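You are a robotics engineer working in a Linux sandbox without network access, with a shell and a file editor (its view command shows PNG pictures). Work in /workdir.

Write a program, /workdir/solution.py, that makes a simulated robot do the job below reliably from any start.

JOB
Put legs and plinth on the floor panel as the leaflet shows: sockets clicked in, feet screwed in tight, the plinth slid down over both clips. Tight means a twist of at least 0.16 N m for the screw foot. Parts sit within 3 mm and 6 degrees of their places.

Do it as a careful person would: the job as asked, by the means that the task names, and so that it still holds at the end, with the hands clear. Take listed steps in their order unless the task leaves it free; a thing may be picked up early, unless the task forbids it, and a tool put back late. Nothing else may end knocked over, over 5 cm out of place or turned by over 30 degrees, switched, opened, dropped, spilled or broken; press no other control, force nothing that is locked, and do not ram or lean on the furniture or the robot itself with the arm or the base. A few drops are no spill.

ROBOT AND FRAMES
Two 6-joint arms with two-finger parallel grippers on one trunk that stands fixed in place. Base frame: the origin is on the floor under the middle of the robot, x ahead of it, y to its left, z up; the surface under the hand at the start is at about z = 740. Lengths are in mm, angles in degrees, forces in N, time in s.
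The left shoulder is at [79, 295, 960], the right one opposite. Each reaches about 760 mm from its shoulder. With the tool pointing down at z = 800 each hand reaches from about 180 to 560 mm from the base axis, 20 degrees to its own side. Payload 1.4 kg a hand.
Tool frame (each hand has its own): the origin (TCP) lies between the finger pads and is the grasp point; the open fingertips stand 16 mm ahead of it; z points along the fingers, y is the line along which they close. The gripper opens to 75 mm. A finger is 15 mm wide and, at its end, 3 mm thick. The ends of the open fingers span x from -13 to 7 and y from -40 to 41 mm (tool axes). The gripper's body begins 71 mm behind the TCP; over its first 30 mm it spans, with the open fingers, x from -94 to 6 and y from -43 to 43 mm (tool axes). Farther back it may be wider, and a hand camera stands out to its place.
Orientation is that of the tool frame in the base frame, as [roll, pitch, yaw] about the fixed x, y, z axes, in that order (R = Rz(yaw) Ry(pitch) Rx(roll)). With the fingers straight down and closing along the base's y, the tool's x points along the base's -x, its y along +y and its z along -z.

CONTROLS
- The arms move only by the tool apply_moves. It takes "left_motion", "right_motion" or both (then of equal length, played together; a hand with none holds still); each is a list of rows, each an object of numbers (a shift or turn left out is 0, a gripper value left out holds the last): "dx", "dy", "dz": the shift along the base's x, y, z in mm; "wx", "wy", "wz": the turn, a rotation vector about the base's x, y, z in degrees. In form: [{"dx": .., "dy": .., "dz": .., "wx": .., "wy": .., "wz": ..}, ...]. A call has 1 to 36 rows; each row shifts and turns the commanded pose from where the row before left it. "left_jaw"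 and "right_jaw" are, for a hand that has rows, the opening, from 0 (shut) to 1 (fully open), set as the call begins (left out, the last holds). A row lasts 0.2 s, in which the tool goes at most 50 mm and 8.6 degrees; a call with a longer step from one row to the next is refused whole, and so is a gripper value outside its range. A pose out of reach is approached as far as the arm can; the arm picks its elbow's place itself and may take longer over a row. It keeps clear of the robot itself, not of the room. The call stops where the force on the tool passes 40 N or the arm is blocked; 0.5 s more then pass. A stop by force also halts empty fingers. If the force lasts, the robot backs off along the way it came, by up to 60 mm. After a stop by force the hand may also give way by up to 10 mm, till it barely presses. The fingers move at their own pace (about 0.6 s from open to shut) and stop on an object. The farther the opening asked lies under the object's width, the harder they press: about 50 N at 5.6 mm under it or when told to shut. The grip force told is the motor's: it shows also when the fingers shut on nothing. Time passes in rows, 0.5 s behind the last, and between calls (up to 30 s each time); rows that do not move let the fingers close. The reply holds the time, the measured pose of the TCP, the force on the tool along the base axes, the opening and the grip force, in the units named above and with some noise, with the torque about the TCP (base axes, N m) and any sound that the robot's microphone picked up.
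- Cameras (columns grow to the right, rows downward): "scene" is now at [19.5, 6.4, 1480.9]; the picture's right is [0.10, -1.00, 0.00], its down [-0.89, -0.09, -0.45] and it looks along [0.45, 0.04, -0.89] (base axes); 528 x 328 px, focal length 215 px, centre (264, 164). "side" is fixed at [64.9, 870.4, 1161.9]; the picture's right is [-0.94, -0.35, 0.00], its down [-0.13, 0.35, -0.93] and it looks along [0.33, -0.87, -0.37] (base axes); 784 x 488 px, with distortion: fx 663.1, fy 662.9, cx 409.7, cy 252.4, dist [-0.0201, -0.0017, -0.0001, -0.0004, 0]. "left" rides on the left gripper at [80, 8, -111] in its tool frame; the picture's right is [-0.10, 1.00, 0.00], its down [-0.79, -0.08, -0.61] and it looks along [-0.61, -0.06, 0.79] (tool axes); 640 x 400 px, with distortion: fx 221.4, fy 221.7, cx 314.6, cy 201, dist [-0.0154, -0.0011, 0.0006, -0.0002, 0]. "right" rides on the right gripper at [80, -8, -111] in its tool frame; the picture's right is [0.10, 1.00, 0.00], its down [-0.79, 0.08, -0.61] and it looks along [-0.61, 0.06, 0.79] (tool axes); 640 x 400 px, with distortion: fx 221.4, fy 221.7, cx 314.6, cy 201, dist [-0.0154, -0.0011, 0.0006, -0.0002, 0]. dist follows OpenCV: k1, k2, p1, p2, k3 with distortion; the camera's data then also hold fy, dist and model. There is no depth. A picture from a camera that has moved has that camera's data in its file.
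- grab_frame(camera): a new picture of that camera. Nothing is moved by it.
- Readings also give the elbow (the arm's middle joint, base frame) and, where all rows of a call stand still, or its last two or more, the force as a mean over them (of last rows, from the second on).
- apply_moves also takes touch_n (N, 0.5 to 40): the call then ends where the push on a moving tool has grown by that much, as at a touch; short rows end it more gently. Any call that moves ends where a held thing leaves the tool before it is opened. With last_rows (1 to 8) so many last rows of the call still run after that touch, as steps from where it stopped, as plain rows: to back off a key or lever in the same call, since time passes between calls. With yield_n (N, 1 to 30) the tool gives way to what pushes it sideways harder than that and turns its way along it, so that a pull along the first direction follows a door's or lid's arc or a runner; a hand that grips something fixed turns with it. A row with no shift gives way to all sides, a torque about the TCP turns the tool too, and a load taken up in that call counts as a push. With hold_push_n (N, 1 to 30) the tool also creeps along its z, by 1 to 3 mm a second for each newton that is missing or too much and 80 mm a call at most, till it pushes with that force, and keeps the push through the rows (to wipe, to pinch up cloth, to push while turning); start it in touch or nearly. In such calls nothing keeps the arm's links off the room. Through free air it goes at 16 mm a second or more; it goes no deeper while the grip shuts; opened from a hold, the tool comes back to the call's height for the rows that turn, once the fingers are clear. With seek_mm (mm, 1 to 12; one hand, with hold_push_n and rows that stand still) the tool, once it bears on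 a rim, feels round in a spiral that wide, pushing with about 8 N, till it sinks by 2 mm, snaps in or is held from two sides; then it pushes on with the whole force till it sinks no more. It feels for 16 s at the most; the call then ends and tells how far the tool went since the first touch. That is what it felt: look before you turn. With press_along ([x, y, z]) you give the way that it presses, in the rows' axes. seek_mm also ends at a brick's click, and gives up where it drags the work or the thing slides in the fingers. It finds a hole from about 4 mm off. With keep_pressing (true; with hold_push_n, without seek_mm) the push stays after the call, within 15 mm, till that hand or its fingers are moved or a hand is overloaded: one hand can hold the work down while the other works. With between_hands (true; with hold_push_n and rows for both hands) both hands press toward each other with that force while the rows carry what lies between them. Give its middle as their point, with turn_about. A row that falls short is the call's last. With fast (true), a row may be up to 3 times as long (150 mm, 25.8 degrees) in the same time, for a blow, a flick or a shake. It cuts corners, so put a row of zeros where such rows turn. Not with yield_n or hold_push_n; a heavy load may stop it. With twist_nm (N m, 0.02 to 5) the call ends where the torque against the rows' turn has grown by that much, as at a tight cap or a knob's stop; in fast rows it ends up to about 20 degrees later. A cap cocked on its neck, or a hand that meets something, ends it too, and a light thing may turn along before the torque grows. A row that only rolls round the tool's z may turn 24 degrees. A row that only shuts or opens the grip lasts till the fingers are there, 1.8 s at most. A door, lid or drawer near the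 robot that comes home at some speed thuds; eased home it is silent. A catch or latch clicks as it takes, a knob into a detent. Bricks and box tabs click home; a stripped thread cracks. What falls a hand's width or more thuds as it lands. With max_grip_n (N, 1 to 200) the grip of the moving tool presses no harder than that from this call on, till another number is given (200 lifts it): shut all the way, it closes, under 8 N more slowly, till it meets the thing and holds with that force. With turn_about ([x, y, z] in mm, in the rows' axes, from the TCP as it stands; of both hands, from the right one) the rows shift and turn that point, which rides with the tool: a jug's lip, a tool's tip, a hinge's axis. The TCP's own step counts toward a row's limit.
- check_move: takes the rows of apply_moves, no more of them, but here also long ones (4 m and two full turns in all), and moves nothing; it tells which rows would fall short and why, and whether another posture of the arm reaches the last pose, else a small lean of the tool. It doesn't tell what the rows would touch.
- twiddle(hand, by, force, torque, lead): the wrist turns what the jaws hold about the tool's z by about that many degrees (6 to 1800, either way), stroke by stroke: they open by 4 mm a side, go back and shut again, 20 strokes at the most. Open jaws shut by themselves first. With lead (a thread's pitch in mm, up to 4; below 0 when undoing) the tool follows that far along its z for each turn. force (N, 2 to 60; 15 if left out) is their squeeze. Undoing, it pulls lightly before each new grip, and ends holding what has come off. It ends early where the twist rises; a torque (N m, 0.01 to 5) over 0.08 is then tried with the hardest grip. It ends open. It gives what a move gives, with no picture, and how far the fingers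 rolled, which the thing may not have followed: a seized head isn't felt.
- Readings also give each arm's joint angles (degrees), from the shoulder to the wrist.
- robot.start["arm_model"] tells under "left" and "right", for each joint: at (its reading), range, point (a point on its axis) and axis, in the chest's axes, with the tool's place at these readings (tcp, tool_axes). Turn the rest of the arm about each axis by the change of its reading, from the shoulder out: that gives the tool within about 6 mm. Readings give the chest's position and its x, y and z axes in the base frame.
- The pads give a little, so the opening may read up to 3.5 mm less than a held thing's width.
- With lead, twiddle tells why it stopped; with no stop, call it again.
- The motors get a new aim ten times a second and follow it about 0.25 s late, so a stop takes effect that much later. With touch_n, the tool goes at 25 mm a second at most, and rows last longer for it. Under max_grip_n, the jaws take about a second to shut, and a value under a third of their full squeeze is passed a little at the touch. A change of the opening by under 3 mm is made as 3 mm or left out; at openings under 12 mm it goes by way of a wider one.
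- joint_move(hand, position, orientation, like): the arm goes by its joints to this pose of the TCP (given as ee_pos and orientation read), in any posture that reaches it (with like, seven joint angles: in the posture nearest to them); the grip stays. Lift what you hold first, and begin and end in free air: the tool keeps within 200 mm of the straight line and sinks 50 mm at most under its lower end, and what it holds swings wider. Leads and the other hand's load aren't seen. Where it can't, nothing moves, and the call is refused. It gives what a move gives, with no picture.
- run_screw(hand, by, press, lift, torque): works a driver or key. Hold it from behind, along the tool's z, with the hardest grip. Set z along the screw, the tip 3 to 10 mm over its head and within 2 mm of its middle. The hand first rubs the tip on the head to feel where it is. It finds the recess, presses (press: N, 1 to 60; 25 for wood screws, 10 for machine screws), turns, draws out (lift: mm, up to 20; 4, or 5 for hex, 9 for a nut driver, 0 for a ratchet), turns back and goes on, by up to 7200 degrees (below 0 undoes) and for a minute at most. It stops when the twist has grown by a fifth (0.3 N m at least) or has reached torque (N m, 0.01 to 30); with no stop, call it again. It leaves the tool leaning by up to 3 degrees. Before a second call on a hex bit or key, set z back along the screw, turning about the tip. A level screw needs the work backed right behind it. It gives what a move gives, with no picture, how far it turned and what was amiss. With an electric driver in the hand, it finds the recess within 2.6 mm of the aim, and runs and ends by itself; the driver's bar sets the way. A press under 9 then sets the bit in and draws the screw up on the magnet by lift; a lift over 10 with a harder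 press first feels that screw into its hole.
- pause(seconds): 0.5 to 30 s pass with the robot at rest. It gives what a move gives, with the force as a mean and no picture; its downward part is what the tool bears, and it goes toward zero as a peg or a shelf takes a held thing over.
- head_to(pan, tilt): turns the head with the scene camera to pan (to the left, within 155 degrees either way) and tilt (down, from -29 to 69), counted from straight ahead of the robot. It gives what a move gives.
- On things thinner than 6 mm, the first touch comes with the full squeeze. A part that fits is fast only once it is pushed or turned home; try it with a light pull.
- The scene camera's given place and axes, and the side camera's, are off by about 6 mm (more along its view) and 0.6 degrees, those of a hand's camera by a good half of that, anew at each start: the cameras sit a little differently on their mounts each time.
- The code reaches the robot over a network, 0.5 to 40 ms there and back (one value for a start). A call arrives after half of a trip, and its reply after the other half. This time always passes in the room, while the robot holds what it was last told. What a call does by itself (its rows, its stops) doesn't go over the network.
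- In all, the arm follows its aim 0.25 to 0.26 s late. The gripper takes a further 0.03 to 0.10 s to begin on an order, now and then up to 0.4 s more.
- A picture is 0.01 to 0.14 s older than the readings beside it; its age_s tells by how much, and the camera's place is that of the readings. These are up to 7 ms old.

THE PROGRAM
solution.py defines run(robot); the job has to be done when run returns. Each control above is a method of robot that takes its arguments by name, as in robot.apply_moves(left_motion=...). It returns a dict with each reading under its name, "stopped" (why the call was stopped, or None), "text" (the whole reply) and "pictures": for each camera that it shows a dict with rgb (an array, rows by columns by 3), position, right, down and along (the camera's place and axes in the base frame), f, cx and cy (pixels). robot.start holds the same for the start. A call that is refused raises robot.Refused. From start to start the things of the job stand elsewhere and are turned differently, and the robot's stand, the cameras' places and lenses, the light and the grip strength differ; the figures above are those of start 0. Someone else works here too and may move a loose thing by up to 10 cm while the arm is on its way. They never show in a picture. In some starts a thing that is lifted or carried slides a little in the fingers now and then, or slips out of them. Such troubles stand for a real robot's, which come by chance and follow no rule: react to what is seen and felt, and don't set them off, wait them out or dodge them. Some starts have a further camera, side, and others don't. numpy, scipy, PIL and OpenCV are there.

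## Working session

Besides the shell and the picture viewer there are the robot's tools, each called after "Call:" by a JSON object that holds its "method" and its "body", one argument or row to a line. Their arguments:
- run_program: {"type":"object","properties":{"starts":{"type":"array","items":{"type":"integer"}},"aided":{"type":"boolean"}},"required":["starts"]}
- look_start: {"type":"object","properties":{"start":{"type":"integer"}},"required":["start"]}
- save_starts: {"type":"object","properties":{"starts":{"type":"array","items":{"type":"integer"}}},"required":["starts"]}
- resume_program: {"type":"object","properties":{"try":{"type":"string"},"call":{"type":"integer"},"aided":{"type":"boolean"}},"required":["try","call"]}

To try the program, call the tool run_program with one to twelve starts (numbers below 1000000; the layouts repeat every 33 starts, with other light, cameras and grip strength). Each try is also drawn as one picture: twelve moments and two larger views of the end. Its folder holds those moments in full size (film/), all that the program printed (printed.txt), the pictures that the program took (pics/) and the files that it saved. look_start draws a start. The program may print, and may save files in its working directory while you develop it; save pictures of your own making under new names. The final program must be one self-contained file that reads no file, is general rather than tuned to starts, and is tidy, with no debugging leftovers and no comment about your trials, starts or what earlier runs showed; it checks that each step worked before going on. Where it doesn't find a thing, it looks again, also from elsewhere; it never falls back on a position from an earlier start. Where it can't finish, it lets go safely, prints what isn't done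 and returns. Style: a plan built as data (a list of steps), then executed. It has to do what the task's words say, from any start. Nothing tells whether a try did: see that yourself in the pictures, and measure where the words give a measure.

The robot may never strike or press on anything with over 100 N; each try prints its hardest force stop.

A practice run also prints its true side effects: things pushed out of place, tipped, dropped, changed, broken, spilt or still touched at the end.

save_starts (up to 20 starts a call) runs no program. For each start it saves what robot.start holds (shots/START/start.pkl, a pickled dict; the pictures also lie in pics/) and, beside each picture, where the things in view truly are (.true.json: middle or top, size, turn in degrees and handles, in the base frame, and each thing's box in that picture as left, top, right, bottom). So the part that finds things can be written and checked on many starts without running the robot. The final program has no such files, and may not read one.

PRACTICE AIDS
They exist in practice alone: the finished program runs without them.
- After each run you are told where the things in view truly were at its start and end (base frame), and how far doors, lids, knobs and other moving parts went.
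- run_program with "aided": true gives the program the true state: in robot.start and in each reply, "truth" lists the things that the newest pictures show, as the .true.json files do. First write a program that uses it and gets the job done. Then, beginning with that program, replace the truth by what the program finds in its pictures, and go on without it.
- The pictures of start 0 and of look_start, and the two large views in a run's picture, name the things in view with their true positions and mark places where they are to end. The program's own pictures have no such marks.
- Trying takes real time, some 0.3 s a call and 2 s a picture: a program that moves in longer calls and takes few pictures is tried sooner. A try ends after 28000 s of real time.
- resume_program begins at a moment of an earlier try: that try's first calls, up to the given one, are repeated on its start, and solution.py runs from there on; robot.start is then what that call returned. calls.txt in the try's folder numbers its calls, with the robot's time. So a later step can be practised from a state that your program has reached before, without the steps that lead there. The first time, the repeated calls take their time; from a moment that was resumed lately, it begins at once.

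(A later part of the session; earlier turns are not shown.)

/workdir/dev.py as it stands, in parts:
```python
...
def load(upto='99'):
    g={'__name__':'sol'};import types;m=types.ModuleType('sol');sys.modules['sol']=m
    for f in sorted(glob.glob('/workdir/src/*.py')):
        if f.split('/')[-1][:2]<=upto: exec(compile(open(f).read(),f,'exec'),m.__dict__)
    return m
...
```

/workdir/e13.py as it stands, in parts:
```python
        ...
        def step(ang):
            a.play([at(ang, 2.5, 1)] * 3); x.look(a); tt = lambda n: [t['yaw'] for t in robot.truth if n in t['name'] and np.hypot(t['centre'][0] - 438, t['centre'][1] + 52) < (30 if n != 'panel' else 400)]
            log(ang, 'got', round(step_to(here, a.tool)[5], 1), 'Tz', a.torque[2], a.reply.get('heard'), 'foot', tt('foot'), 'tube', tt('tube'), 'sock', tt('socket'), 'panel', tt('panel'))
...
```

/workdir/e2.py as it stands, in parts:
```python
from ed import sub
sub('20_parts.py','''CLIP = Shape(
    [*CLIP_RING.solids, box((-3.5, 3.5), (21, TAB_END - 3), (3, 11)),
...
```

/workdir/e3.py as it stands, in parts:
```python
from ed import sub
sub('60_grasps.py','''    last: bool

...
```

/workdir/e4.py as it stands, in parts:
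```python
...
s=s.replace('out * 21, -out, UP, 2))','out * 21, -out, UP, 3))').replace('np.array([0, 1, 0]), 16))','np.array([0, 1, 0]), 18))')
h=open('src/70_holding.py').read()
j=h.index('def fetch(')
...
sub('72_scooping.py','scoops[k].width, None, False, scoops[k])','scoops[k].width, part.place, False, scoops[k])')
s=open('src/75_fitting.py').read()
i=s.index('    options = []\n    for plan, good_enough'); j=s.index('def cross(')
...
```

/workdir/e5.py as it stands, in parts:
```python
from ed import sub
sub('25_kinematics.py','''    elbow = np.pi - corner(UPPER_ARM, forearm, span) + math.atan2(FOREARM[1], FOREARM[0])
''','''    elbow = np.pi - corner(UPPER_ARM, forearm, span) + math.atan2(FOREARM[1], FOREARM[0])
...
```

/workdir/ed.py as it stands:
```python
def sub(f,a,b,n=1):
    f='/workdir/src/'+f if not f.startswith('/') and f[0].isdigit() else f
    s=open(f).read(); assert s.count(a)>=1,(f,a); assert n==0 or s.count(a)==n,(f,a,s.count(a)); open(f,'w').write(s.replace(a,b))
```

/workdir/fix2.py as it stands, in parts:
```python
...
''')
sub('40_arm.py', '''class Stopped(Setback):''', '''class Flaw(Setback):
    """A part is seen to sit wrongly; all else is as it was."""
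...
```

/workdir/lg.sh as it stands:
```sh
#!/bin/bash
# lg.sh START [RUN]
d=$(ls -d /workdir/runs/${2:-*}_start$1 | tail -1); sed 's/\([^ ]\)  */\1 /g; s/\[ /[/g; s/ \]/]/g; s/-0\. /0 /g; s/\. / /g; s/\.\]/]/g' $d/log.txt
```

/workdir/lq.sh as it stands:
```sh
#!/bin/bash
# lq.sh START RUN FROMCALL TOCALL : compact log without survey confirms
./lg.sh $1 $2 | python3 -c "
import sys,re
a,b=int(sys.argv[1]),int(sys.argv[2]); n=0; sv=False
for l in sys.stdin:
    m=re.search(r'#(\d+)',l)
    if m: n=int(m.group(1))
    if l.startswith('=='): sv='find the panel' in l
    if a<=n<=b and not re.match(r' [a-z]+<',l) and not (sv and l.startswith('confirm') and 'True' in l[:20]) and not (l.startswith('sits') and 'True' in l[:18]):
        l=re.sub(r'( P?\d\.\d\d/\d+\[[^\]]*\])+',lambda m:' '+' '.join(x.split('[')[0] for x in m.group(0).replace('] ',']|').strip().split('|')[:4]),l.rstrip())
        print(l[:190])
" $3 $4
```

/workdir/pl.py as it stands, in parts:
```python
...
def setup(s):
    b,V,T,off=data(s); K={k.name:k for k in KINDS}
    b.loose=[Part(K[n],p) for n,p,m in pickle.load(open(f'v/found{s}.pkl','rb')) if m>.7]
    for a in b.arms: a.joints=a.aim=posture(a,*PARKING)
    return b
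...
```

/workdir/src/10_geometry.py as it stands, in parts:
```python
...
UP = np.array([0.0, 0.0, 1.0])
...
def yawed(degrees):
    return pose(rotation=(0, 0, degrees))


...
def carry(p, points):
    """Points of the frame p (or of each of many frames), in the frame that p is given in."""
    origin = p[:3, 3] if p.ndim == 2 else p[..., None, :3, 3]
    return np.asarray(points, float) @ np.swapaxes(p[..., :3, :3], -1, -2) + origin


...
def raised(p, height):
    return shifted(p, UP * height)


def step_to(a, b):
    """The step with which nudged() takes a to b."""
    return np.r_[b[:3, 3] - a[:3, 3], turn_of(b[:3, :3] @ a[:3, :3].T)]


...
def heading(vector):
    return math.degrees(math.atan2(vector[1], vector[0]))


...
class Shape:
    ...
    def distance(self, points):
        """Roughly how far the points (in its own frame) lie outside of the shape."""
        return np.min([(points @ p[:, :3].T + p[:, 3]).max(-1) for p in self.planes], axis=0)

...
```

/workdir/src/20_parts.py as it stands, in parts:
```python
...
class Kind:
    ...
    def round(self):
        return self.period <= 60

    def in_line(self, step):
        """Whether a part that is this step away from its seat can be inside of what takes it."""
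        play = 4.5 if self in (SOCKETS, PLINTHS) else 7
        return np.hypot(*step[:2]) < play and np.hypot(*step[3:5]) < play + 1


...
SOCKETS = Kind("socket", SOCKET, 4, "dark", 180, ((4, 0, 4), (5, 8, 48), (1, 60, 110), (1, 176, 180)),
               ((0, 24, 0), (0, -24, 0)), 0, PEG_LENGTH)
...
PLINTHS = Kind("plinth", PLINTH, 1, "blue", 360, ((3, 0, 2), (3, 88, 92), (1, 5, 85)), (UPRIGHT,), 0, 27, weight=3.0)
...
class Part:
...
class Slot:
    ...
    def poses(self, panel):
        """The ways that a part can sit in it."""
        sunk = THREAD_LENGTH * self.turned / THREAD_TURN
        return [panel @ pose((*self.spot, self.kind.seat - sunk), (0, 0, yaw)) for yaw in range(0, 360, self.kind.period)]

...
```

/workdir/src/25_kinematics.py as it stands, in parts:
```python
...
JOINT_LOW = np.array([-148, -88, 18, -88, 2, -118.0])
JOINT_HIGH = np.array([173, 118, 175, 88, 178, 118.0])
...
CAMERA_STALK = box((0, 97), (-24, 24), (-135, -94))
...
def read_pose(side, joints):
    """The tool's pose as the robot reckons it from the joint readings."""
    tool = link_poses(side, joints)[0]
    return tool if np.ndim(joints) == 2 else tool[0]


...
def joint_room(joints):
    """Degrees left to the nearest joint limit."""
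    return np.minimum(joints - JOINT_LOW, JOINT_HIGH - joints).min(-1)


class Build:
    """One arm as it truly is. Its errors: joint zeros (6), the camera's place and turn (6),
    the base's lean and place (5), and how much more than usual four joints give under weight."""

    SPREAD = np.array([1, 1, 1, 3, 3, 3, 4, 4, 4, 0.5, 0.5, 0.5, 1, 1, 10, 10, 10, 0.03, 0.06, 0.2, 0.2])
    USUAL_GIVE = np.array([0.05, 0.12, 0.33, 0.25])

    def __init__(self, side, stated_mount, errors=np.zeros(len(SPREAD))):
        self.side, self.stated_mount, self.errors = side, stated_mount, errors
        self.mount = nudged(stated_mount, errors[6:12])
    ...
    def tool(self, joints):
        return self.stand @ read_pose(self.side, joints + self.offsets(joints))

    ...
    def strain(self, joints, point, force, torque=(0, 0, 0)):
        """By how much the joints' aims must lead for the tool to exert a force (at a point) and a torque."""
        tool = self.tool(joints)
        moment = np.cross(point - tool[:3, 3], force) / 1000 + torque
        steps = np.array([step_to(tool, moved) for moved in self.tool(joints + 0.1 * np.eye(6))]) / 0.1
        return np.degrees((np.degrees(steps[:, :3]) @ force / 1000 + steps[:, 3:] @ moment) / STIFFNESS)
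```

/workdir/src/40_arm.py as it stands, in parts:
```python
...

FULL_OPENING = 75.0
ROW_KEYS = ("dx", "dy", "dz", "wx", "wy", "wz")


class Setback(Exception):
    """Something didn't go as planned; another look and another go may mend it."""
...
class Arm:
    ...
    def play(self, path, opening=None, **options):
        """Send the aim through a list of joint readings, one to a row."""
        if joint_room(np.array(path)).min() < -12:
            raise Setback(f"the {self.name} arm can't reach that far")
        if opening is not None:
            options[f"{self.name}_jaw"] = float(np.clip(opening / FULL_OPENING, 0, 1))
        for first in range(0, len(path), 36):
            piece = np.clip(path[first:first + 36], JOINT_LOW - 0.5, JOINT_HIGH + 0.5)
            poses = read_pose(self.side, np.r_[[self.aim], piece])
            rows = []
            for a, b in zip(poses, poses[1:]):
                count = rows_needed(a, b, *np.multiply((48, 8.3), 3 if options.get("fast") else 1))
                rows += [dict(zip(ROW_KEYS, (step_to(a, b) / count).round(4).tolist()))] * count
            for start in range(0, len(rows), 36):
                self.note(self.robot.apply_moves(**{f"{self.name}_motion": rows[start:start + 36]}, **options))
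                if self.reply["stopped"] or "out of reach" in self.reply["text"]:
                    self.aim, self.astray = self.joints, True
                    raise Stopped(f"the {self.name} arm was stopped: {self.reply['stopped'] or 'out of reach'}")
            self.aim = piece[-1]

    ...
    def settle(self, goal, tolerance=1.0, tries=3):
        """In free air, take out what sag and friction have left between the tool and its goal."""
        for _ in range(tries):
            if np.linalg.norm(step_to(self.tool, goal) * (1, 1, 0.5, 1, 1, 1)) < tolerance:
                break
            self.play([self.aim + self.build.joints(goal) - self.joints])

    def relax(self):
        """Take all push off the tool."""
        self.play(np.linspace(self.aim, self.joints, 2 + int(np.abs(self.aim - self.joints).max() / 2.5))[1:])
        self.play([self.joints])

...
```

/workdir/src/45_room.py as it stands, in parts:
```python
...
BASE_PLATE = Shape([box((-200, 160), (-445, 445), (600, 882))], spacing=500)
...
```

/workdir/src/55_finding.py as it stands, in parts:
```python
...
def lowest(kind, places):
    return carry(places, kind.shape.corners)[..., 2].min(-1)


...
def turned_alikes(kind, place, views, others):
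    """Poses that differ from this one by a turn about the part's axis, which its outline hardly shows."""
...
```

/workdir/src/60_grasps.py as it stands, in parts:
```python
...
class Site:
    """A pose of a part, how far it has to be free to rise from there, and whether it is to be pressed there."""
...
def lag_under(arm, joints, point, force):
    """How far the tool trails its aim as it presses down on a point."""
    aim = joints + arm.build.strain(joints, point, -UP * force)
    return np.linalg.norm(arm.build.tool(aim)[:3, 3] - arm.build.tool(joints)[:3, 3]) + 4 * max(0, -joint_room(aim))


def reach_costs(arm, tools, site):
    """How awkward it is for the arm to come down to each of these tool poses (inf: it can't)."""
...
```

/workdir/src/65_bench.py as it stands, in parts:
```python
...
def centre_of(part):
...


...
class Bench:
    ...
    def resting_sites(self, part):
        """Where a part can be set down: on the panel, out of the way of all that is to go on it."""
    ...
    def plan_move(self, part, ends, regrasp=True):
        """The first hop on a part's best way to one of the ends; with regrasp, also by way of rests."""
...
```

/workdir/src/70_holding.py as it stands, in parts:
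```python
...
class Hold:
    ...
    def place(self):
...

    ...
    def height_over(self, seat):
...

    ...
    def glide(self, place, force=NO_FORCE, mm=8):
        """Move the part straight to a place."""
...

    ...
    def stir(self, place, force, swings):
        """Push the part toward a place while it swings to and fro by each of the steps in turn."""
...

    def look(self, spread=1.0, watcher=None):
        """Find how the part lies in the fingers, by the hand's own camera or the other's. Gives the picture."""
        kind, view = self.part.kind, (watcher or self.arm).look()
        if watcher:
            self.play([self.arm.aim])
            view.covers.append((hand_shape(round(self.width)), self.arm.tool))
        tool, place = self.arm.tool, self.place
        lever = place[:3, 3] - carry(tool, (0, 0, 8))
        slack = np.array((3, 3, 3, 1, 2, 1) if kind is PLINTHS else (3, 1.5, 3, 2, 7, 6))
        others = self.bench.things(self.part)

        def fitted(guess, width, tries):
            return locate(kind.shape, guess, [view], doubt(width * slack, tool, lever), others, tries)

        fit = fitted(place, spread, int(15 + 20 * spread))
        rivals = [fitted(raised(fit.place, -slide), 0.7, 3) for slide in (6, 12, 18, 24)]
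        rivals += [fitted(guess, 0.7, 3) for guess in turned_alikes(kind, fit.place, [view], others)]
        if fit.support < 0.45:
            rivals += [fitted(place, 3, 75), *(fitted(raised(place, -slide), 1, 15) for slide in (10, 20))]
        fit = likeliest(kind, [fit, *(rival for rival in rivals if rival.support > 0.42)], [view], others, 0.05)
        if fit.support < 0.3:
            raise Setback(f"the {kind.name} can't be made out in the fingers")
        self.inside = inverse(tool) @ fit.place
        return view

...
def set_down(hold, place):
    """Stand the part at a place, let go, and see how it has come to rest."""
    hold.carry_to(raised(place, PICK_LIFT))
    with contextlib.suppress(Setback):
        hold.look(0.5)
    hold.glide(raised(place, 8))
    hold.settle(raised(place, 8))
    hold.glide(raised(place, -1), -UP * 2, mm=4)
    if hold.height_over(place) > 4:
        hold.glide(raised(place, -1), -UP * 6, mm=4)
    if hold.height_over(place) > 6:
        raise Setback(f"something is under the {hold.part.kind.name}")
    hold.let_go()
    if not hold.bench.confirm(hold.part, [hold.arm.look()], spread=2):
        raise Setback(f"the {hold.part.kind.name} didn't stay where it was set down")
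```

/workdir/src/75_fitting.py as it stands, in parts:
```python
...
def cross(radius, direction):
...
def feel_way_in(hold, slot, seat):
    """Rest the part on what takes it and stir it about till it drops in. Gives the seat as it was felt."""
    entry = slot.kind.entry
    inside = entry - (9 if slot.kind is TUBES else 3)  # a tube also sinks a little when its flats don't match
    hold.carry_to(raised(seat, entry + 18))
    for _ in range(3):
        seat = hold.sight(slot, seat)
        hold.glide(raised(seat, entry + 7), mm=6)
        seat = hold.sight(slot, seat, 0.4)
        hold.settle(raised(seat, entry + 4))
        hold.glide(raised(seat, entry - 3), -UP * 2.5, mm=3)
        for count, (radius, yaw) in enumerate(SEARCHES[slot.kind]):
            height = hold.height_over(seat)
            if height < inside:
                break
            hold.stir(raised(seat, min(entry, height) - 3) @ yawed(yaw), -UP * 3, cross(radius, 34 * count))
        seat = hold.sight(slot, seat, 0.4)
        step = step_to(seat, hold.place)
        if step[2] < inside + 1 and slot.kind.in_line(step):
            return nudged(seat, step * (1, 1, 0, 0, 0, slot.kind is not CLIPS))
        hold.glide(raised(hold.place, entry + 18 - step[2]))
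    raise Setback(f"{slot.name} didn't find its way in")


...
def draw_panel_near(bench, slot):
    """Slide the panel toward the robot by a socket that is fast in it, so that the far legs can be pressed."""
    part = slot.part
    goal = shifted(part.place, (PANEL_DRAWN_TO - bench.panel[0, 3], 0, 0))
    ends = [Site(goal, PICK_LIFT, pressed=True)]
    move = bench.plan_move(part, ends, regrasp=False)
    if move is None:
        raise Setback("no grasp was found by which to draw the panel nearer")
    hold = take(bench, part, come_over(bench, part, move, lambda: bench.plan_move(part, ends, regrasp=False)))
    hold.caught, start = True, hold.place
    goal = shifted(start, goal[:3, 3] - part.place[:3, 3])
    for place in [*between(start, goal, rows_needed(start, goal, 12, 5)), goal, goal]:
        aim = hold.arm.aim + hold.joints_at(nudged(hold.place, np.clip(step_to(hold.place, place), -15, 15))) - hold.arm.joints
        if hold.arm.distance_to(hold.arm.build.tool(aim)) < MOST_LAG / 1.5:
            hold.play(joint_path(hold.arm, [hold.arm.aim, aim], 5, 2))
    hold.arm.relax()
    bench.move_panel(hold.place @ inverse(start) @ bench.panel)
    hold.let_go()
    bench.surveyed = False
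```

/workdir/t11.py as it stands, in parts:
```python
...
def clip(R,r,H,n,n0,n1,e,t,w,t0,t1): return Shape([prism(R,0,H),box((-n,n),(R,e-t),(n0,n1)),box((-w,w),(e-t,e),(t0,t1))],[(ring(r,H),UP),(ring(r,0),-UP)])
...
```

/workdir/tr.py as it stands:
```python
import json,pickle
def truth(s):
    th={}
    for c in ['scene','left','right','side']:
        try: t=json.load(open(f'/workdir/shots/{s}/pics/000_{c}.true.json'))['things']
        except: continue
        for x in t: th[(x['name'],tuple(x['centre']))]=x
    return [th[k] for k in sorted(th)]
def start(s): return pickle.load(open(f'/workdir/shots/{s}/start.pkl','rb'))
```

```bash
cd /workdir && python3 - <<'EOF'
from ed import sub
sub('25_kinematics.py', '''class Build:
    """One arm as it truly is.''', '''def within_limits(joints):
    """Readings that the joints can take and that leave the tool about where these would put it."""
    short = np.maximum(JOINT_LOW[2] - joints[..., 2:3], 0)
    joints = joints + short * (0, 0, 1, -1, 0, 0) + np.minimum(short, 4) / 2 * (0, -1, 0, 1, 0, 0)
    return np.clip(joints, JOINT_LOW - 0.5, JOINT_HIGH + 0.5)


class Build:
    """One arm as it truly is.''')
sub('40_arm.py', '''            piece = np.clip(path[first:first + 36], JOINT_LOW - 0.5, JOINT_HIGH + 0.5)
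''', '''            piece = within_limits(np.array(path[first:first + 36]))
''')
sub('40_arm.py', '''                    self.aim, self.astray = self.joints, True
''', '''                    lead = self.build.strain(self.joints, self.tool[:3, 3], -self.force, -self.torque)
                    self.aim, self.astray = self.joints + lead * (np.linalg.norm(self.force) > 5), True
''')
sub('40_arm.py', '''            if np.linalg.norm(step_to(self.tool, goal) * (1, 1, 0.5, 1, 1, 1)) < tolerance:
                break
''', '''            if not tolerance < np.linalg.norm(step_to(self.tool, goal) * (1, 1, 0.5, 1, 1, 1)) < MOST_SAG:
                break
''')
sub('40_arm.py', '''FULL_OPENING = 75.0
''', '''FULL_OPENING = 75.0
MOST_SAG = 14  # a tool that is farther off its goal is held back by something
''')
sub('20_parts.py', '''        play = 4.5 if self in (SOCKETS, PLINTHS) else 7
        return np.hypot(*step[:2]) < play and np.hypot(*step[3:5]) < play + 1
''', '''        play, tilt = (4.5, 5.5) if self in (SOCKETS, PLINTHS) else (12, 8)
        return np.hypot(*step[:2]) < play and np.hypot(*step[3:5]) < tilt
''')
sub('75_fitting.py', '''            hold.stir(raised(seat, min(entry, height) - 3) @ yawed(yaw), -UP * 3, cross(radius, 34 * count))
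''', '''            hold.stir(raised(seat, min(entry, height)) @ yawed(yaw), -UP * 3.5, cross(radius, 34 * count))
''')
sub('75_fitting.py', '''        hold.glide(raised(hold.place, entry + 18 - step[2]))
''', '''        hold.arm.relax()
        hold.glide(raised(hold.place, entry + 18 - step[2]))
''')
sub('70_holding.py', '''    if hold.height_over(place) > 6:
        raise Setback(f"something is under the {hold.part.kind.name}")
''', '')
sub('70_holding.py', '''        rivals += [fitted(guess, 0.7, 3) for guess in turned_alikes(kind, fit.place, [view], others)]
''', '''        if spread >= 1:
            rivals += [fitted(guess, 0.7, 3) for guess in turned_alikes(kind, fit.place, [view], others)]
''')
sub('60_grasps.py', '''    aim = joints + arm.build.strain(joints, point, -UP * force)
    return np.linalg.norm(arm.build.tool(aim)[:3, 3] - arm.build.tool(joints)[:3, 3]) + 4 * max(0, -joint_room(aim))
''', '''    aim = joints + arm.build.strain(joints, point, -UP * force)
    refused = 4 * max(0, -joint_room(aim))
    refused += 3 * max(0, 10 - BASE_PLATE.distance(carry(read_pose(arm.side, aim), CAMERA_STALK)).min())
    return np.linalg.norm(arm.build.tool(aim)[:3, 3] - arm.build.tool(joints)[:3, 3]) + refused
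''')
EOF
cat pe_out.txt; cat pl.py; cat dbg.py; ls runs | tail -20
```

```text
0 (48s) weak [0.93 0.97]
1 (35s) weak []
2 (92s) weak [0.94]
3 (67s) weak [0.92]
4 (36s) weak [0.93]
5 (39s) weak []
from pe import *
def tiltpose(kind,t,off,rng):
    """pose from truth for things the finder lacks"""
    R=turn(UP*(t['yaw']+180*(kind in (CLIPS,PLINTHS))))@turn((t['tilt'],0,0) if kind is not SOCKETS else (0,t['tilt'],0))
    return pose(np.array(t['centre'])+off-R@kind.middle,R)
def setup(s):
    b,V,T,off=data(s); K={k.name:k for k in KINDS}
    b.loose=[Part(K[n],p) for n,p,m in pickle.load(open(f'v/found{s}.pkl','rb')) if m>.7]
    for a in b.arms: a.joints=a.aim=posture(a,*PARKING)
    return b
def sim(s):
    t0=time.time(); b=setup(s); out=[]
    first,*so=sorted(b.slots[:4],key=lambda sl:sl.poses(b.panel)[0][0,3])
    def chain(part,move,ends):
        txt=''
        for k in range(4):
            tool=part.place@move.grasp
            txt+=f'{move.arm.name[0]}{move.cost:.0f}'+('' if move.last else '>'); part.place=move.goal
            if move.last: return txt
            move=b.plan_move(part,ends)
            if move is None: return txt+'NONE'
        return txt+'LOOP'
    for slot in [first]+so+b.slots[4:]:
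        try:
            for p in b.in_the_way(slot):
                ends=b.resting_sites(p); m=b.plan_move(p,ends,False); out.append('aside:'+(chain(p,m,ends) if m else 'NONE'))
            part,move,ends=choose_part(b,slot)
            if move.scoop:
                sc=move.scoop; out.append(f'SCOOP{move.cost:.0f}(sw{sc.swing} {sc.edge.round()} {turn_of(sc.grasp@DOWN).round()})')
                tool=raised(part.place@sc.stages[1],35); h=Hold.__new__(Hold); h.arm,h.width,h.inside=move.arm,move.width,inverse(sc.grasp); b.hold=h
                m=b.plan_move(part,ends); b.hold=None; out.append(f'then{m.cost:.0f}{m.last}'); part.place=m.goal; move=m if m.last else b.plan_move(part,ends)
            out.append(slot.name.replace('the ','')[0]+':'+chain(part,move,ends)); b.loose.remove(part); slot.part=part
            if slot.kind is SOCKETS:
                tool=part.place@move.grasp
                if move.last: out[-1]+=f'(lag{lag_under(move.arm,move.arm.build.joints(tool),part.place[:3,3],30):.0f})'
            if slot is first and b.panel[0,3]>PANEL_WITHIN:
                goal=shifted(part.place,(PANEL_DRAWN_TO-b.panel[0,3],0,0)); m=b.plan_move(part,[Site(goal,PICK_LIFT,True)],False); out.append('draw:'+(f'{m.arm.name[0]}{m.cost:.0f}' if m else 'NONE')); b.move_panel(shifted(b.panel,(PANEL_DRAWN_TO-b.panel[0,3],0,0)))
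            if slot.kind is FEET:
                st=choose_stroke(b,slot); out[-1]+=f'[{st.arm.name[0]}{st.pitch},{st.first-st.last}]'
        except Setback as e:
            out.append(f'\n     FAIL {slot.name}: {e} '+str([(centre_of(p).round().tolist(),round(tilt_of(p.place))) for p in b.loose if p.kind is slot.kind])+'\n    ')
            c=[p for p in b.loose if p.kind is slot.kind]
            if c: b.loose.remove(c[0]); slot.part=c[0]; c[0].place=slot.poses(b.panel)[0]
    return f'{s} x{b.panel[0,3]:.0f} ({time.time()-t0:.0f}s) '+' '.join(out)
if __name__=='__main__':
    for r in mp.Pool(2).imap(sim,[int(a) for a in sys.argv[1:]] or sorted(DS)): print(r,flush=True)
import sys,os,glob,pickle,json
sys.path.insert(0,'/workdir')
import dev
from dev import *
import types
sys.modules.setdefault('solution',S)
class U(pickle.Unpickler):
    def persistent_load(s,n): return None if n=='robot' else getattr(S,n)
    def find_class(s,m,n): return getattr(S,n) if hasattr(S,n) and not m.startswith('numpy') else super().find_class(m,n)
def rundir(start,run='*'): return sorted(glob.glob(f'/workdir/runs/{run}_start{start}'))[-1].split('/')[-1]
def bench_at(run,n):
    cps=sorted(int(f.split('cp')[-1][:-4]) for f in glob.glob(f'/workdir/runs/{run}/cp*.pkl'))
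    c=[k for k in cps if k<=n][-1]; return U(open(f'/workdir/runs/{run}/cp{c}.pkl','rb')).load()
def views(run,bench,lo=0,hi=10**9):
    st=pickle.load(open(f'/workdir/runs/{run}/views.pkl','rb')); N=[n for n,c in piclist(run) if c in('left','right')]
    N=N[len(N)-len(st['views']):]; V={}
    for (h,n,q,o),k in zip(st['views'],N):
        if lo<=n<=hi:
            v=View(picture(run,k,h)); v.joints,v.opening,v.arm,v.n,v.k=q,o,bench.arms[h=='right'],n,k; V[n]=v.arm.place_camera(v)
    return V
def full(v,items,others=(),scale=1.5,gamma=.7):
    im=(255*(v.image[...,::-1]/255)**gamma).clip(0,255).astype(np.uint8); im=cv2.resize(im,None,fx=scale,fy=scale,interpolation=cv2.INTER_CUBIC)
    for s,T in items:
        for p in v.project(carry(T,s.points[v.open_edges(s,T,[o for o in others if o[1] is not T])])): cv2.circle(im,tuple(np.round((p+.5)*scale-.5).astype(int)),1,(0,0,255),-1)
    return np.ascontiguousarray(im[::-1,::-1])
032_start23
032_start24
032_start7
032_start8
033_start9
034_start11
035_start10
035_start11
035_start20
035_start9
036_start10
036_start11
036_start20
037_start10
037_start11
037_start13
037_start17
037_start20
037_start7
037_start9
```

```bash
cd /workdir && ls shots | head -40 | tr '\n' ' '; python3 - <<'EOF'
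import cv2, numpy as np, glob
ims=[]
for s in (4,7,16,21,11,20):
    f=glob.glob(f'shots/{s}/pics/*scene.png')[0]
    im=cv2.imread(f); cv2.putText(im,str(s),(5,25),0,0.9,(0,0,255),2); ims.append(im)
cv2.imwrite('v/a.png', np.vstack([np.hstack(ims[:3]),np.hstack(ims[3:])]))
import json
for s in (4,7,16,21,11,20):
    seen={}
    for f in glob.glob(f'shots/{s}/pics/*.true.json'):
        d=json.load(open(f))
        for t in (d if isinstance(d,list) else d.get('things',d.get('truth',[]))):
            seen[t['name']]=t
    print(s,[(n,np.round(t.get('centre',t.get('top'))).astype(int).tolist(),t.get('size'),t.get('yaw')) for n,t in seen.items() if not any(k in n for k in('socket','tube','clip','foot'))])
EOF
```

```text
0 1 10 11 12 13 14 15 16 17 18 19 2 20 21 22 23 24 25 26 27 28 29 3 30 31 32 33 34 35 4 5 6 7 8 9 4 [('floor panel', [410, 0, 749], [298.0, 300.0, 18.0], -90.0), ('short plinth', [438, -500, 752], [298.0, 25.0, 100.0], 2.0)]
7 [('floor panel', [410, 50, 749], [298.0, 300.0, 18.0], -90.0), ('short plinth', [432, -459, 752], [298.0, 25.0, 100.0], -6.0)]
16 [('floor panel', [395, 0, 749], [298.0, 300.0, 18.0], -86.0), ('short plinth', [369, -496, 752], [298.0, 25.0, 100.0], 1.0)]
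21 [('floor panel', [334, 45, 749], [298.0, 300.0, 18.0], -90.0), ('short plinth', [380, -463, 757], [298.0, 25.0, 100.0], -15.0)]
11 [('floor panel', [437, 43, 749], [298.0, 300.0, 18.0], -92.0), ('short plinth', [537, -466, 753], [298.0, 25.0, 100.0], -170.0)]
20 [('floor panel', [436, 47, 749], [298.0, 300.0, 18.0], -88.0), ('short plinth', [545, -464, 753], [298.0, 25.0, 100.0], 179.0)]
```

View /workdir/v/a.png

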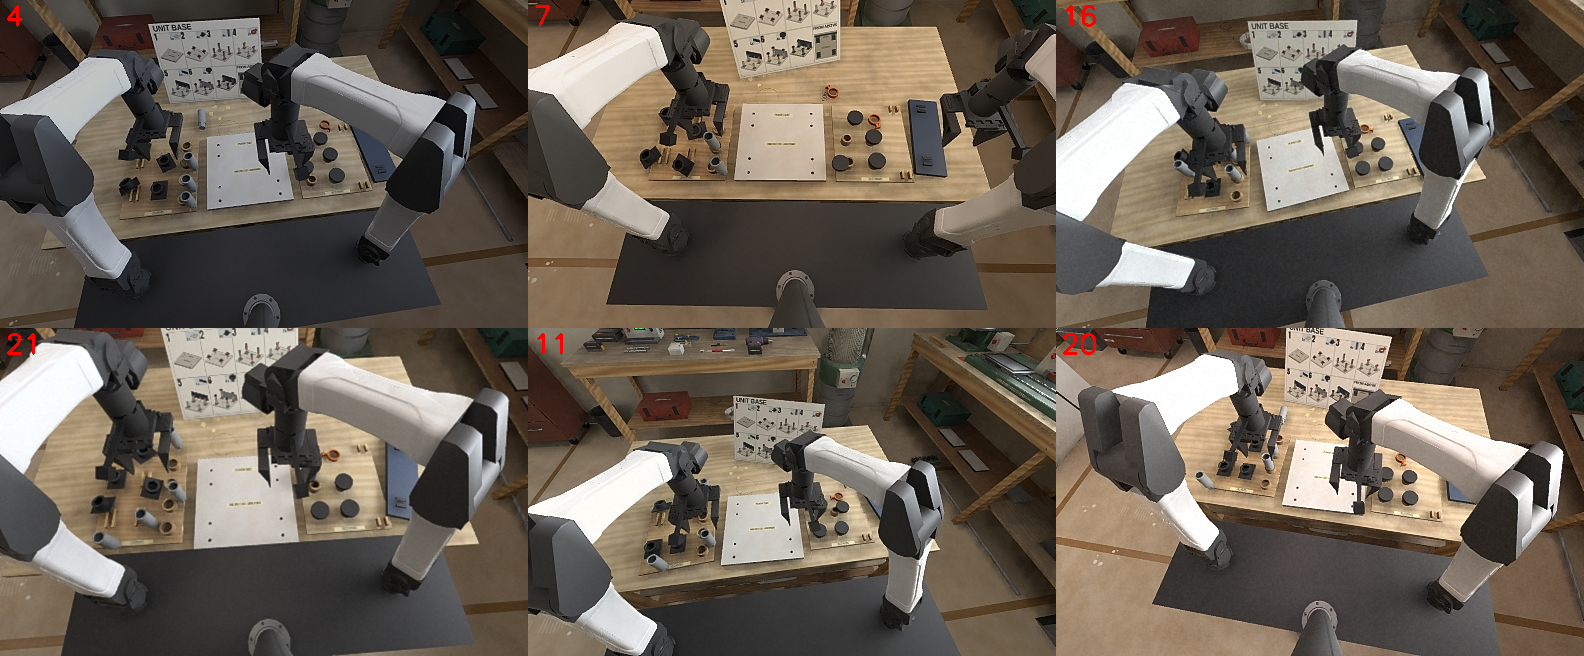

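```bash
cd /workdir && cat pe.py dev.py; cat pe_out.txt; ./lq.sh 7 037 415 470 | cut -c1-260 | head -60
```

```text
import os; os.environ['OMP_NUM_THREADS']='1'; os.environ['OPENBLAS_NUM_THREADS']='1'
from dbg import *
import tr,multiprocessing as mp
cv2.setNumThreads(1)
DS={int(d.split('start')[1]):d.split('/')[-1] for p in('024','025','026') for d in glob.glob(f'/workdir/runs/{p}_start*') if int(d.split('start')[1])<33}
def data(s):
    run=DS[s]; cps=sorted(int(f.split('cp')[-1][:-4]) for f in glob.glob(f'/workdir/runs/{run}/cp*.pkl'))
    b=bench_at(run,cps[1]); V=list(views(run,b,0,cps[1]).values())[:28]; b.loose=[]
    b.leaflet=find_leaflet(View(picture(run,[n for n,c in piclist(run) if c=='scene'][0],'scene')),b.panel)
    T=tr.truth(s); off=b.panel[:3,3]-[*[t for t in T if 'panel' in t['name']][0]['centre'][:2],758]
    return b,V,[t for t in T if 'panel' not in t['name']],off
def compare(s,found,T,off):
    out=[];used=set()
    for merit,fit in found:
        kind=fit.kind
        m=carry(fit.place,kind.middle)-off; c=[(np.linalg.norm(m-t['centre']),k) for k,t in enumerate(T) if t['name'].endswith(kind.name)]
        d,k=min(c); t=T[k]; tl=tilt_of(fit.place); dy=wrapped(heading(fit.place[:,0])-t['yaw']-180*(kind in(CLIPS,PLINTHS)),360 if kind in(CLIPS,PLINTHS) else 180) if not kind.round and t['tilt']<50 else 0
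        if d<25: used.add(k)
        bad=d>7.5 or abs(tl-t['tilt'])>7 or abs(dy)>9
        out.append((bad,f"{'FALSE' if d>=25 else 'BAD' if bad else 'ok'} {kind.name} {m.round()} d{(m-t['centre']).round()} tilt {tl:.0f}/{t['tilt']} dy{dy:.0f} m{merit:.2f}",merit))
    out+=[(True,f"MISSED {t['name']} {t['centre']} t{t['tilt']}",9) for k,t in enumerate(T) if k not in used]
    return out
def one(s):
    t=time.time(); b,V,T,off=data(s)
    found=find_parts(b.missing(),V,b.panel,b.leaflet,[]); o=compare(s,found,T,off)
    pickle.dump([(f.kind.name,f.place,m) for m,f in found],open(f'v/found{s}.pkl','wb'))
    return f'{s} ({time.time()-t:.0f}s) weak {np.array(sorted(m for bad,_,m in o if not bad and m<.97))}'+''.join('\n   '+x for bad,x,_ in o if bad)
if __name__=='__main__':
    for r in mp.Pool(2).imap(one,[int(a) for a in sys.argv[1:]] or sorted(DS)): print(r,flush=True)
import glob,pickle,sys,json,time,warnings
def load(upto='99'):
    g={'__name__':'sol'};import types;m=types.ModuleType('sol');sys.modules['sol']=m
    for f in sorted(glob.glob('/workdir/src/*.py')):
        if f.split('/')[-1][:2]<=upto: exec(compile(open(f).read(),f,'exec'),m.__dict__)
    return m
S=load();globals().update({k:v for k,v in S.__dict__.items() if not k.startswith('__')})
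import numpy as np,cv2
np.set_printoptions(precision=2,suppress=True,linewidth=170)
from mos import mos
def draw(v,items,scale=3,pad=25,others=(),gamma=.7,size=None):
    uv=np.concatenate([v.project(carry(T,s.points[v.open_edges(s,T,others)])) for s,T in items])
    if len(uv)==0: return np.zeros((50,50,3),np.uint8)
    a=np.maximum(uv.min(0)-pad,0).astype(int);b=(uv.max(0)+pad).astype(int)
    im=(255*(v.image[a[1]:b[1],a[0]:b[0],::-1]/255)**gamma).clip(0,255).astype(np.uint8)
    if size: scale=size/max(im.shape[:2])
    im=cv2.resize(im,None,fx=scale,fy=scale,interpolation=cv2.INTER_CUBIC)
    for p in ((uv-a+.5)*scale-.5): cv2.circle(im,(int(round(p[0])),int(round(p[1]))),1 if scale>2 else 0,(0,0,255),-1)
    return np.ascontiguousarray(im[::-1,::-1]) if v.image.shape[1]==640 else im
def picture(run,n,cam):
    d=json.load(open(f'/workdir/runs/{run}/pics/{n:03d}_{cam}.json'));d['rgb']=cv2.imread(f'/workdir/runs/{run}/pics/{n:03d}_{cam}.png')[...,::-1];return d
def load_run(run):
    import tr
    st=pickle.load(open(f'/workdir/runs/{run}/state.pkl','rb'))
    arms=[Arm.__new__(Arm),Arm.__new__(Arm)]
    for k,(a,n,s) in enumerate(zip(arms,('left','right'),(1,-1))):
        a.name,a.side=n,s;a.build=Build(s,st['mounts'][k],np.resize(np.r_[np.split(st['values'][:-3],2)[k],0,0,0,0],21))
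    V=[]
    N=[n for n,c in piclist(run) if c in('left','right')]
    if len(N)>len(st['views']): N=N[-len(st['views']):] if st['views'] else []
    for (h,_,q,o),n in zip(st['views'],N):
        v=View(picture(run,n,h));v.joints,v.opening,v.arm,v.n=q,o,arms[h=='right'],n;V.append(v.arm.place_camera(v))
    return arms,st,V
def piclist(run): return sorted((int(f.split('/')[-1].split('_')[0]),f.split('_')[-1][:-4]) for f in glob.glob(f'/workdir/runs/{run}/pics/*.png') if '/000_' not in f)
def more_views(run,arms,opening=75):
    V=[]
    for n,c in piclist(run):
        if c in('left','right'):
            a=arms[c=='right'];v=View(picture(run,n,c));v.joints=read_joints(a.side,v.stated@inverse(a.build.stated_mount));v.opening,v.arm,v.n=opening,a,n;V.append(a.place_camera(v))
    return V
def near(V,p,d=330): return [v for v in V if np.linalg.norm(v.camera[:3,3]-p)<d and v.inside(v.project(np.array(p,float))) and not v.hidden(np.array([p],float))[0]]
0 (48s) weak [0.93 0.97]
1 (35s) weak []
2 (92s) weak [0.94]
3 (67s) weak [0.92]
4 (36s) weak [0.93]
5 (39s) weak []
6 (66s) weak []
7 (48s) weak []
   BAD socket [437. 349. 767.] d[0. 0. 0.] tilt 39/23 dy1 m0.77
8 (37s) weak [0.9]
9 (52s) weak [0.94]
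10 (42s) weak []
11 (32s) weak [0.94]
12 (54s) weak [0.96]
13 (35s) weak [0.86 0.95]
14 (32s) weak []
 sits #417 False clip 2 0.43/88 0.61/50 0.62/49 0.51/75 TRUE d[2 -8 1] y104 t0
 confirm #417 True clip<[491.8 -61.7 784.7] y-78 t3> 0.53/88 0.54/43 0.50/73 0.40/81 TRUE d[3 -6 1] y104 t0
SETBACK clip 2 doesn't sit as it should
== put in clip 2 #417 t=766.3 real=1322
put_in( clip 2 ) #417
 plan_move #417 Move(13.5 right w42 at goal [-36 13 135] <[491.7 -62.1 784] y-91 t0> last)
 plan_move #417 Move(13.5 right w42 at goal [-36 13 135] <[491.7 -62.1 784] y-91 t0> last)
 choose_part #417 clip<[491.8 -61.7 784.7] y-78 t3> Move(13.5 right w42 at goal [-36 13 135] <[491.7 -62.1 784] y-91 t0> last)
 confirm #420 True clip<[490 -61 783.4] y-76 t3> 0.59/73 0.59/73 0.47/48 0.47/49 TRUE d[1 -5 -1] y104 t0
 take #424 o39.9 e[0.2 -0.5 -1.2 -0.1 -0.1 0.2] tool [-42 13 150] (8s)
 work_down #425 True e[-1 0.9 -0.2 -0.4 0.4 0.6] F[0.7 2.7 1.7] (9s)
 sight #426 0.63/44 0.02/1 0.84/1 P0.70/367 e[-0.1 1 0.2 -0.3 -0.6 -1.1] F[0.7 2.7 1.7]
 sits #433 True clip 2 0.52/90 0.53/84 0.59/59 0.56/57 TRUE d[3 -7 1] y91 t0
== put in the plinth #433 t=803.4 real=1371
hang_plinth( the plinth ) #433
 plan_move #433 None
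 plan_move #433 Move(42.2 right w29 at goal [-29 -50 -56] <[429.6 -459.6 740] y-151 t0> rest)
 plan_scoop #433 None
 choose_part #433 plinth<[436.9 -413 755] y174 t90> Move(42.2 right w29 at goal [-29 -50 -56] <[429.6 -459.6 740] y-151 t0> rest)
 confirm #435 True plinth<[435.7 -411.7 756] y174 t91> 0.57/243 0.83/132 0.50/229 0.83/132 TRUE d[-2 -2 0] y-6 t90
 take #441 o29.7 e[0.1 2.2 1.7 0.5 -0.2 -0.4] tool [30 27 -93] (7s)
 lift_off #443 0.63/207 0.33/219 0.28/212 0.30/211 TRUE d[-1 -2 1] y-6 t90
 plan_move #443 None
 set_down( <[429.6 -459.6 740] y-151 t0> ) #443
  confirm #455 False plinth<[438.8 -460 747.2] y-151 t2> 0.34/255 0.55/148 0.38/237 0.52/148 TRUE d[-32 49 45] y30 t90
SETBACK the plinth didn't stay where it was set down
== find the panel and the parts #455 t=840.4 real=1423
free_hands( ) #455
```

```bash
cd /workdir && cat > pp.py <<'EOF'
from pl import *
def at_plinth(s):
    b=setup(s)
    for slot in b.slots[:10]:
        c=[p for p in b.loose if p.kind is slot.kind]
        p=c[0] if c else Part(slot.kind,None)
        if c: b.loose.remove(p)
        slot.part=p; p.place=slot.poses(b.panel)[0]
    return b
def desc(m,place):
    if m is None: return 'None'
    t=place@m.grasp; g=m.goal@m.grasp if m.goal is not None else t
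    lean=lambda t: np.degrees(np.arccos(-t[2,2]))
    return f'{m.cost:.1f} {m.arm.name} w{m.width:.0f} at {m.grasp[:3,3].round()} pick lean {lean(t):.0f} q{m.arm.build.joints(t).round()} goal {None if m.goal is None else (m.goal[:3,3].round(), round(heading(m.goal[:,0])))} lean {lean(g):.0f} q{m.arm.build.joints(g).round()}'
if __name__=='__main__':
  for s in map(int,sys.argv[1:]):
    b=at_plinth(s); p=[p for p in b.loose if p.kind is PLINTHS][0]
    print(s,centre_of(p).round(),'top edge dir',p.place[:3,2].round(2),'lowest',round(lowest(PLINTHS,p.place)))
    ends=[Site(place,47) for place in b.plinth_slot.poses(b.panel)]
    print('  now  ',desc(b.plan_move(p,ends),p.place))
    b0=setup(s); p0=[p for p in b0.loose if p.kind is PLINTHS][0]
    sites=b0.resting_sites(p0)
    print('  first',len(sites),desc(b0.plan_move(p0,[x for x in sites if x.place[2,3]>750],False),p0.place))
EOF
python3 pp.py 4 7 16 21
```

```text
4 [ 426. -494.  751.] top edge dir [ 0.03 -1.   -0.01] lowest 737Traceback (most recent call last):
  File "/workdir/pp.py", line 19, in <module>
    ends=[Site(place,47) for place in b.plinth_slot.poses(b.panel)]
                                      ^^^^^^^^^^^^^
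AttributeError: 'Bench' object has no attribute 'plinth_slot'
```

```bash
cd /workdir && sed -i 's/b.plinth_slot.poses/b.slots[10].poses/' pp.py && python3 pp.py 4 7 16 21
```

```text
4 [ 426. -494.  751.] top edge dir [ 0.03 -1.   -0.01] lowest 737
  now   38.5 right w29 at [105. -18.  45.] pick lean 35 q[-51.  60.  78.  68.  72.  32.] goal (array([ 424., -491.,  740.]), -150) lean 55 q[-33.  22. 156. -54. 113.  16.]
  first 39 13.8 right w29 at [105. -18.  44.] pick lean 30 q[-50.  55.  84.  62.  74.  35.] goal (array([383.,   4., 758.]), -60) lean 60 q[ 29.  25. 148. -58.  91.   1.]
7 [ 431. -463.  750.] top edge dir [-0.11 -0.99 -0.01] lowest 737
  now   41.4 right w29 at [105. -18.  45.] pick lean 35 q[-47.  51.  96.  58.  65.  46.] goal (array([ 429., -460.,  740.]), -150) lean 55 q[-24.  21. 157. -46. 119.  24.]
  first 37 14.0 right w29 at [105. -18.  44.] pick lean 30 q[-46.  47. 100.  54.  68.  48.] goal (array([324.,  44., 758.]), -60) lean 60 q[ 44.  24. 151. -54. 101.  10.]
16 [ 362. -499.  750.] top edge dir [ 0.01 -1.   -0.  ] lowest 738
  now   39.3 right w29 at [105. -18.  45.] pick lean 35 q[-58.  54.  92.  64.  75.  26.] goal (array([ 362., -496.,  740.]), -176) lean 55 q[-20.  13. 161. -26. 140.  52.]
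  first 42 13.8 right w29 at [105. -18.  44.] pick lean 30 q[-57.  49.  98.  58.  77.  28.] goal (array([440.,   0., 758.]), -86) lean 60 q[ 38.  28. 140. -45. 120.  19.]Traceback (most recent call last):
  File "/workdir/pp.py", line 17, in <module>
    b=at_plinth(s); p=[p for p in b.loose if p.kind is PLINTHS][0]
  File "/workdir/pp.py", line 3, in at_plinth
    b=setup(s)
  File "/workdir/pl.py", line 7, in setup
    b,V,T,off=data(s); K={k.name:k for k in KINDS}
              ~~~~^^^
  File "/workdir/pe.py", line 7, in data
    run=DS[s]; cps=sorted(int(f.split('cp')[-1][:-4]) for f in glob.glob(f'/workdir/runs/{run}/cp*.pkl'))
        ~~^^^
KeyError: 21
```

```bash
cd /workdir && grep -n "plinth\|SETBACK\|scoop" runs/037_start11/log.txt | cut -c1-250 | head -50; echo; grep -n "plinth\|SETBACK\|scoop" runs/037_start20/log.txt | cut -c1-250 | head -30; python3 pp.py 11 20
```

```text
17:      plinth<[ 528.2 -411.8  748.3] y11 t90>
233:== put in the plinth #424 t=808.1 real=1301
234:hang_plinth( the plinth ) #424
237: plan_scoop #424 None
238:SETBACK no way was found to bring a plinth to its place
245:confirm #463 True plinth<[ 527.9 -411.   748.8] y11 t90> 0.71/915[0 1 0 0 0 0] 0.50/1317[0 0 0 0 0 0] 0.72/909[0 0 0 0 0 0] 0.49/1336[0 0 0 0 0 0] TRUE d[ 0.  6. -1.] y-170 t90
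255:      plinth<[ 527.9 -411.   748.8] y11 t90> (76s)
256:== put in the plinth #463 t=886.6 real=1378
257:hang_plinth( the plinth ) #463
260: plan_scoop #463 None
261:SETBACK no way was found to bring a plinth to its place
268:confirm #501 True plinth<[ 528.2 -411.7  748.3] y11 t90> 0.72/1209[0 -1 -1 0 0 0] 0.51/1701[0 0 0 0 0 0] 0.72/1193[0 0 0 0 0 0] 0.51/1674[0 0 0 0 0 0] TRUE d[ 0.  5. -1.] y-170 t90
278:      plinth<[ 528.2 -411.7  748.3] y11 t90> (79s)
279:== put in the plinth #501 t=971.1 real=1457
280:hang_plinth( the plinth ) #501
283: plan_scoop #501 Scoop(39.7 right swing 40 edge [-60  -9 100] [  0. -45.   0.])
284: choose_part #501 plinth<[ 528.2 -411.7  748.3] y11 t90> Scoop(39.7 right swing 40 edge [-60  -9 100] [  0. -45.   0.])
285: confirm #504 True plinth<[ 529.1 -412.3  752. ] y10 t90> 0.71/133[1 -1 4 0 0 0] 0.43/224[0 0 0 0 0 0] 0.71/133[0 0 0 0 0 0] 0.46/216[0 0 0 0 0 0] TRUE d[1. 5. 3.] y-170 t90
286: scoop_up( plinth<[ 529.1 -412.3  752. ] y10 t90> Scoop(39.7 right swing 40 edge [-60  -9 100] [  0. -45.   0.]) ) #504
287:SETBACK the plinth has slipped from the fingers
294:confirm #557 False plinth<[ 550.  -416.1  803.8] y10 t51> 0.13/1082[-4 0 6 0 1 -1] 0.13/1645[-1 0 0 0 0 -1] 0.14/1096[-1 0 0 0 1 -1] 0.12/1682[-1 1 1 0 0 0] TRUE d[ 20. -12.  85.] y-176 t101
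304:      plinth<[ 530.6 -385.3  758.3] y4 t101> (81s)
305:== put in the plinth #557 t=1085.6 real=1567
306:hang_plinth( the plinth ) #557
309: plan_scoop #557 None
310:SETBACK no way was found to bring a plinth to its place
317:confirm #595 True plinth<[ 531.  -385.4  758.2] y4 t101> 0.77/888[0 0 0 0 0 0] 0.54/1257[0 0 0 0 0 0] 0.78/881[0 0 0 0 0 0] 0.54/1292[0 0 0 0 0 0] TRUE d[ 1.  6. -1.] y-176 t101
327:      plinth<[ 531.  -385.4  758.2] y4 t101> (85s)
328:== put in the plinth #595 t=1175.7 real=1652
329:hang_plinth( the plinth ) #595
332: plan_scoop #595 None
333:SETBACK no way was found to bring a plinth to its place
340:confirm #633 True plinth<[ 531.2 -385.8  757.6] y4 t101> 0.76/1228[0 0 -1 0 0 0] 0.55/1663[0 0 0 0 0 0] 0.77/1201[0 0 0 0 0 0] 0.56/1667[0 0 0 0 0 0] TRUE d[ 1.  6. -1.] y-176 t101
350:      plinth<[ 531.2 -385.8  757.6] y4 t101> (85s)
351:== put in the plinth #633 t=1263.0 real=1737
352:hang_plinth( the plinth ) #633
355: plan_scoop #633 None
356:SETBACK no way was found to bring a plinth to its place
363:confirm #671 True plinth<[ 530.9 -386.   758. ] y4 t101> 0.72/1066[0 0 0 0 0 0] 0.52/1450[0 0 0 0 0 0] 0.74/1043[0 0 0 0 0 0] 0.52/1490[0 0 0 0 0 0] TRUE d[ 1.  5. -1.] y-176 t101
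373:      plinth<[ 530.9 -386.   758. ] y4 t101> (81s)
374:== put in the plinth #671 t=1349.2 real=1818
375:hang_plinth( the plinth ) #671
378: plan_scoop #671 None
379:SETBACK no way was found to bring a plinth to its place
386:confirm #709 True plinth<[ 531.1 -386.   757.3] y4 t101> 0.76/1094[0 0 -1 0 0 0] 0.56/1460[0 0 0 0 0 0] 0.77/1070[0 0 0 0 0 0] 0.57/1449[0 0 0 0 0 0] TRUE d[ 1.  5. -1.] y-176 t101
396:      plinth<[ 531.1 -386.   757.3] y4 t101> (80s)

9:      plinth<[ 552.9 -412.   747.5] y-1 t90>
189: plan_scoop #334 None
223: plan_scoop #401 Scoop(22.7 right swing -32 edge [-16.  13.   0.] [ 0. -0. 50.])
225: scoop_up( clip<[360.7  43.7 755.4] y61 t0> Scoop(22.7 right swing -32 edge [-16.  13.   0.] [ 0. -0. 50.]) ) #403
246:SETBACK the floor panel isn't where it was
252:confirm #498 True plinth<[ 552.3 -412.   748.1] y-1 t90> 0.77/818[-1 0 1 0 0 0] 0.53/1208[0 0 0 0 0 0] 0.77/814[0 0 0 0 0 0] 0.53/1217[0 0 0 0 0 0] TRUE d[ 6.  2. -2.] y179 t90
264:      plinth<[ 552.3 -412.   748.1] y-1 t90>
278:SETBACK clip 1 doesn't sit as it should
308:SETBACK clip 2 doesn't sit as it should
321:== put in the plinth #580 t=1144.1 real=2042
322:hang_plinth( the plinth ) #580
325: plan_scoop #580 Scoop(28.8 right swing 40 edge [  0  -9 100] [  0. -39.   0.])
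326: choose_part #580 plinth<[ 552.3 -412.   748.1] y-1 t90> Scoop(28.8 right swing 40 edge [  0  -9 100] [  0. -39.   0.])
327: confirm #583 True plinth<[ 553.1 -412.   749.1] y-2 t89> 0.75/124[1 0 1 -1 0 0] 0.55/165[0 0 0 0 0 0] 0.75/124[0 0 0 0 0 0] 0.56/166[-1 0 0 0 0 0] TRUE d[7. 2. 0.] y179 t90
328: scoop_up( plinth<[ 553.1 -412.   749.1] y-2 t89> Scoop(28.8 right swing 40 edge [  0  -9 100] [  0. -39.   0.]) ) #583
332:  confirm #602 True plinth<[423.   39.5 755.2] y4 t0> 0.69/146[4 4 -3 0 0 0] 0.76/142[2 0 0 2 0 0] 0.66/146[2 0 0 0 0 0] 0.78/130[1 4 0 2 0 0] TRUE d[15.  4. -3.] y-176 t0
334: confirm #605 True plinth<[423.8  33.5 757. ] y4 t3> 0.75/127[1 -6 2 -3 0 0] 0.63/167[1 0 1 0 -1 0] 0.67/146[-1 0 1 0 -1 0] 0.59/126[1 0 1 0 -1 0] TRUE d[15.  1. -1.] y-176 t0
342: sits #634 True the plinth P0.64/552[0 0 1 0 0 0] 0.67/216[-1 1 -2 0 0 0] TRUE d[10.  2.  1.] y94 t0
479:sits #926 True the plinth 0.62/915[-2 0 0 0 -1 0] TRUE d[9. 2. 0.] y94 t0
11 [ 536. -461.  750.] top edge dir [ 0.18 -0.98 -0.  ] lowest 737
  now   None
  first 38 None
20 [ 550. -461.  750.] top edge dir [-0.03 -1.   -0.  ] lowest 737
  now   None
  first 42 None
```

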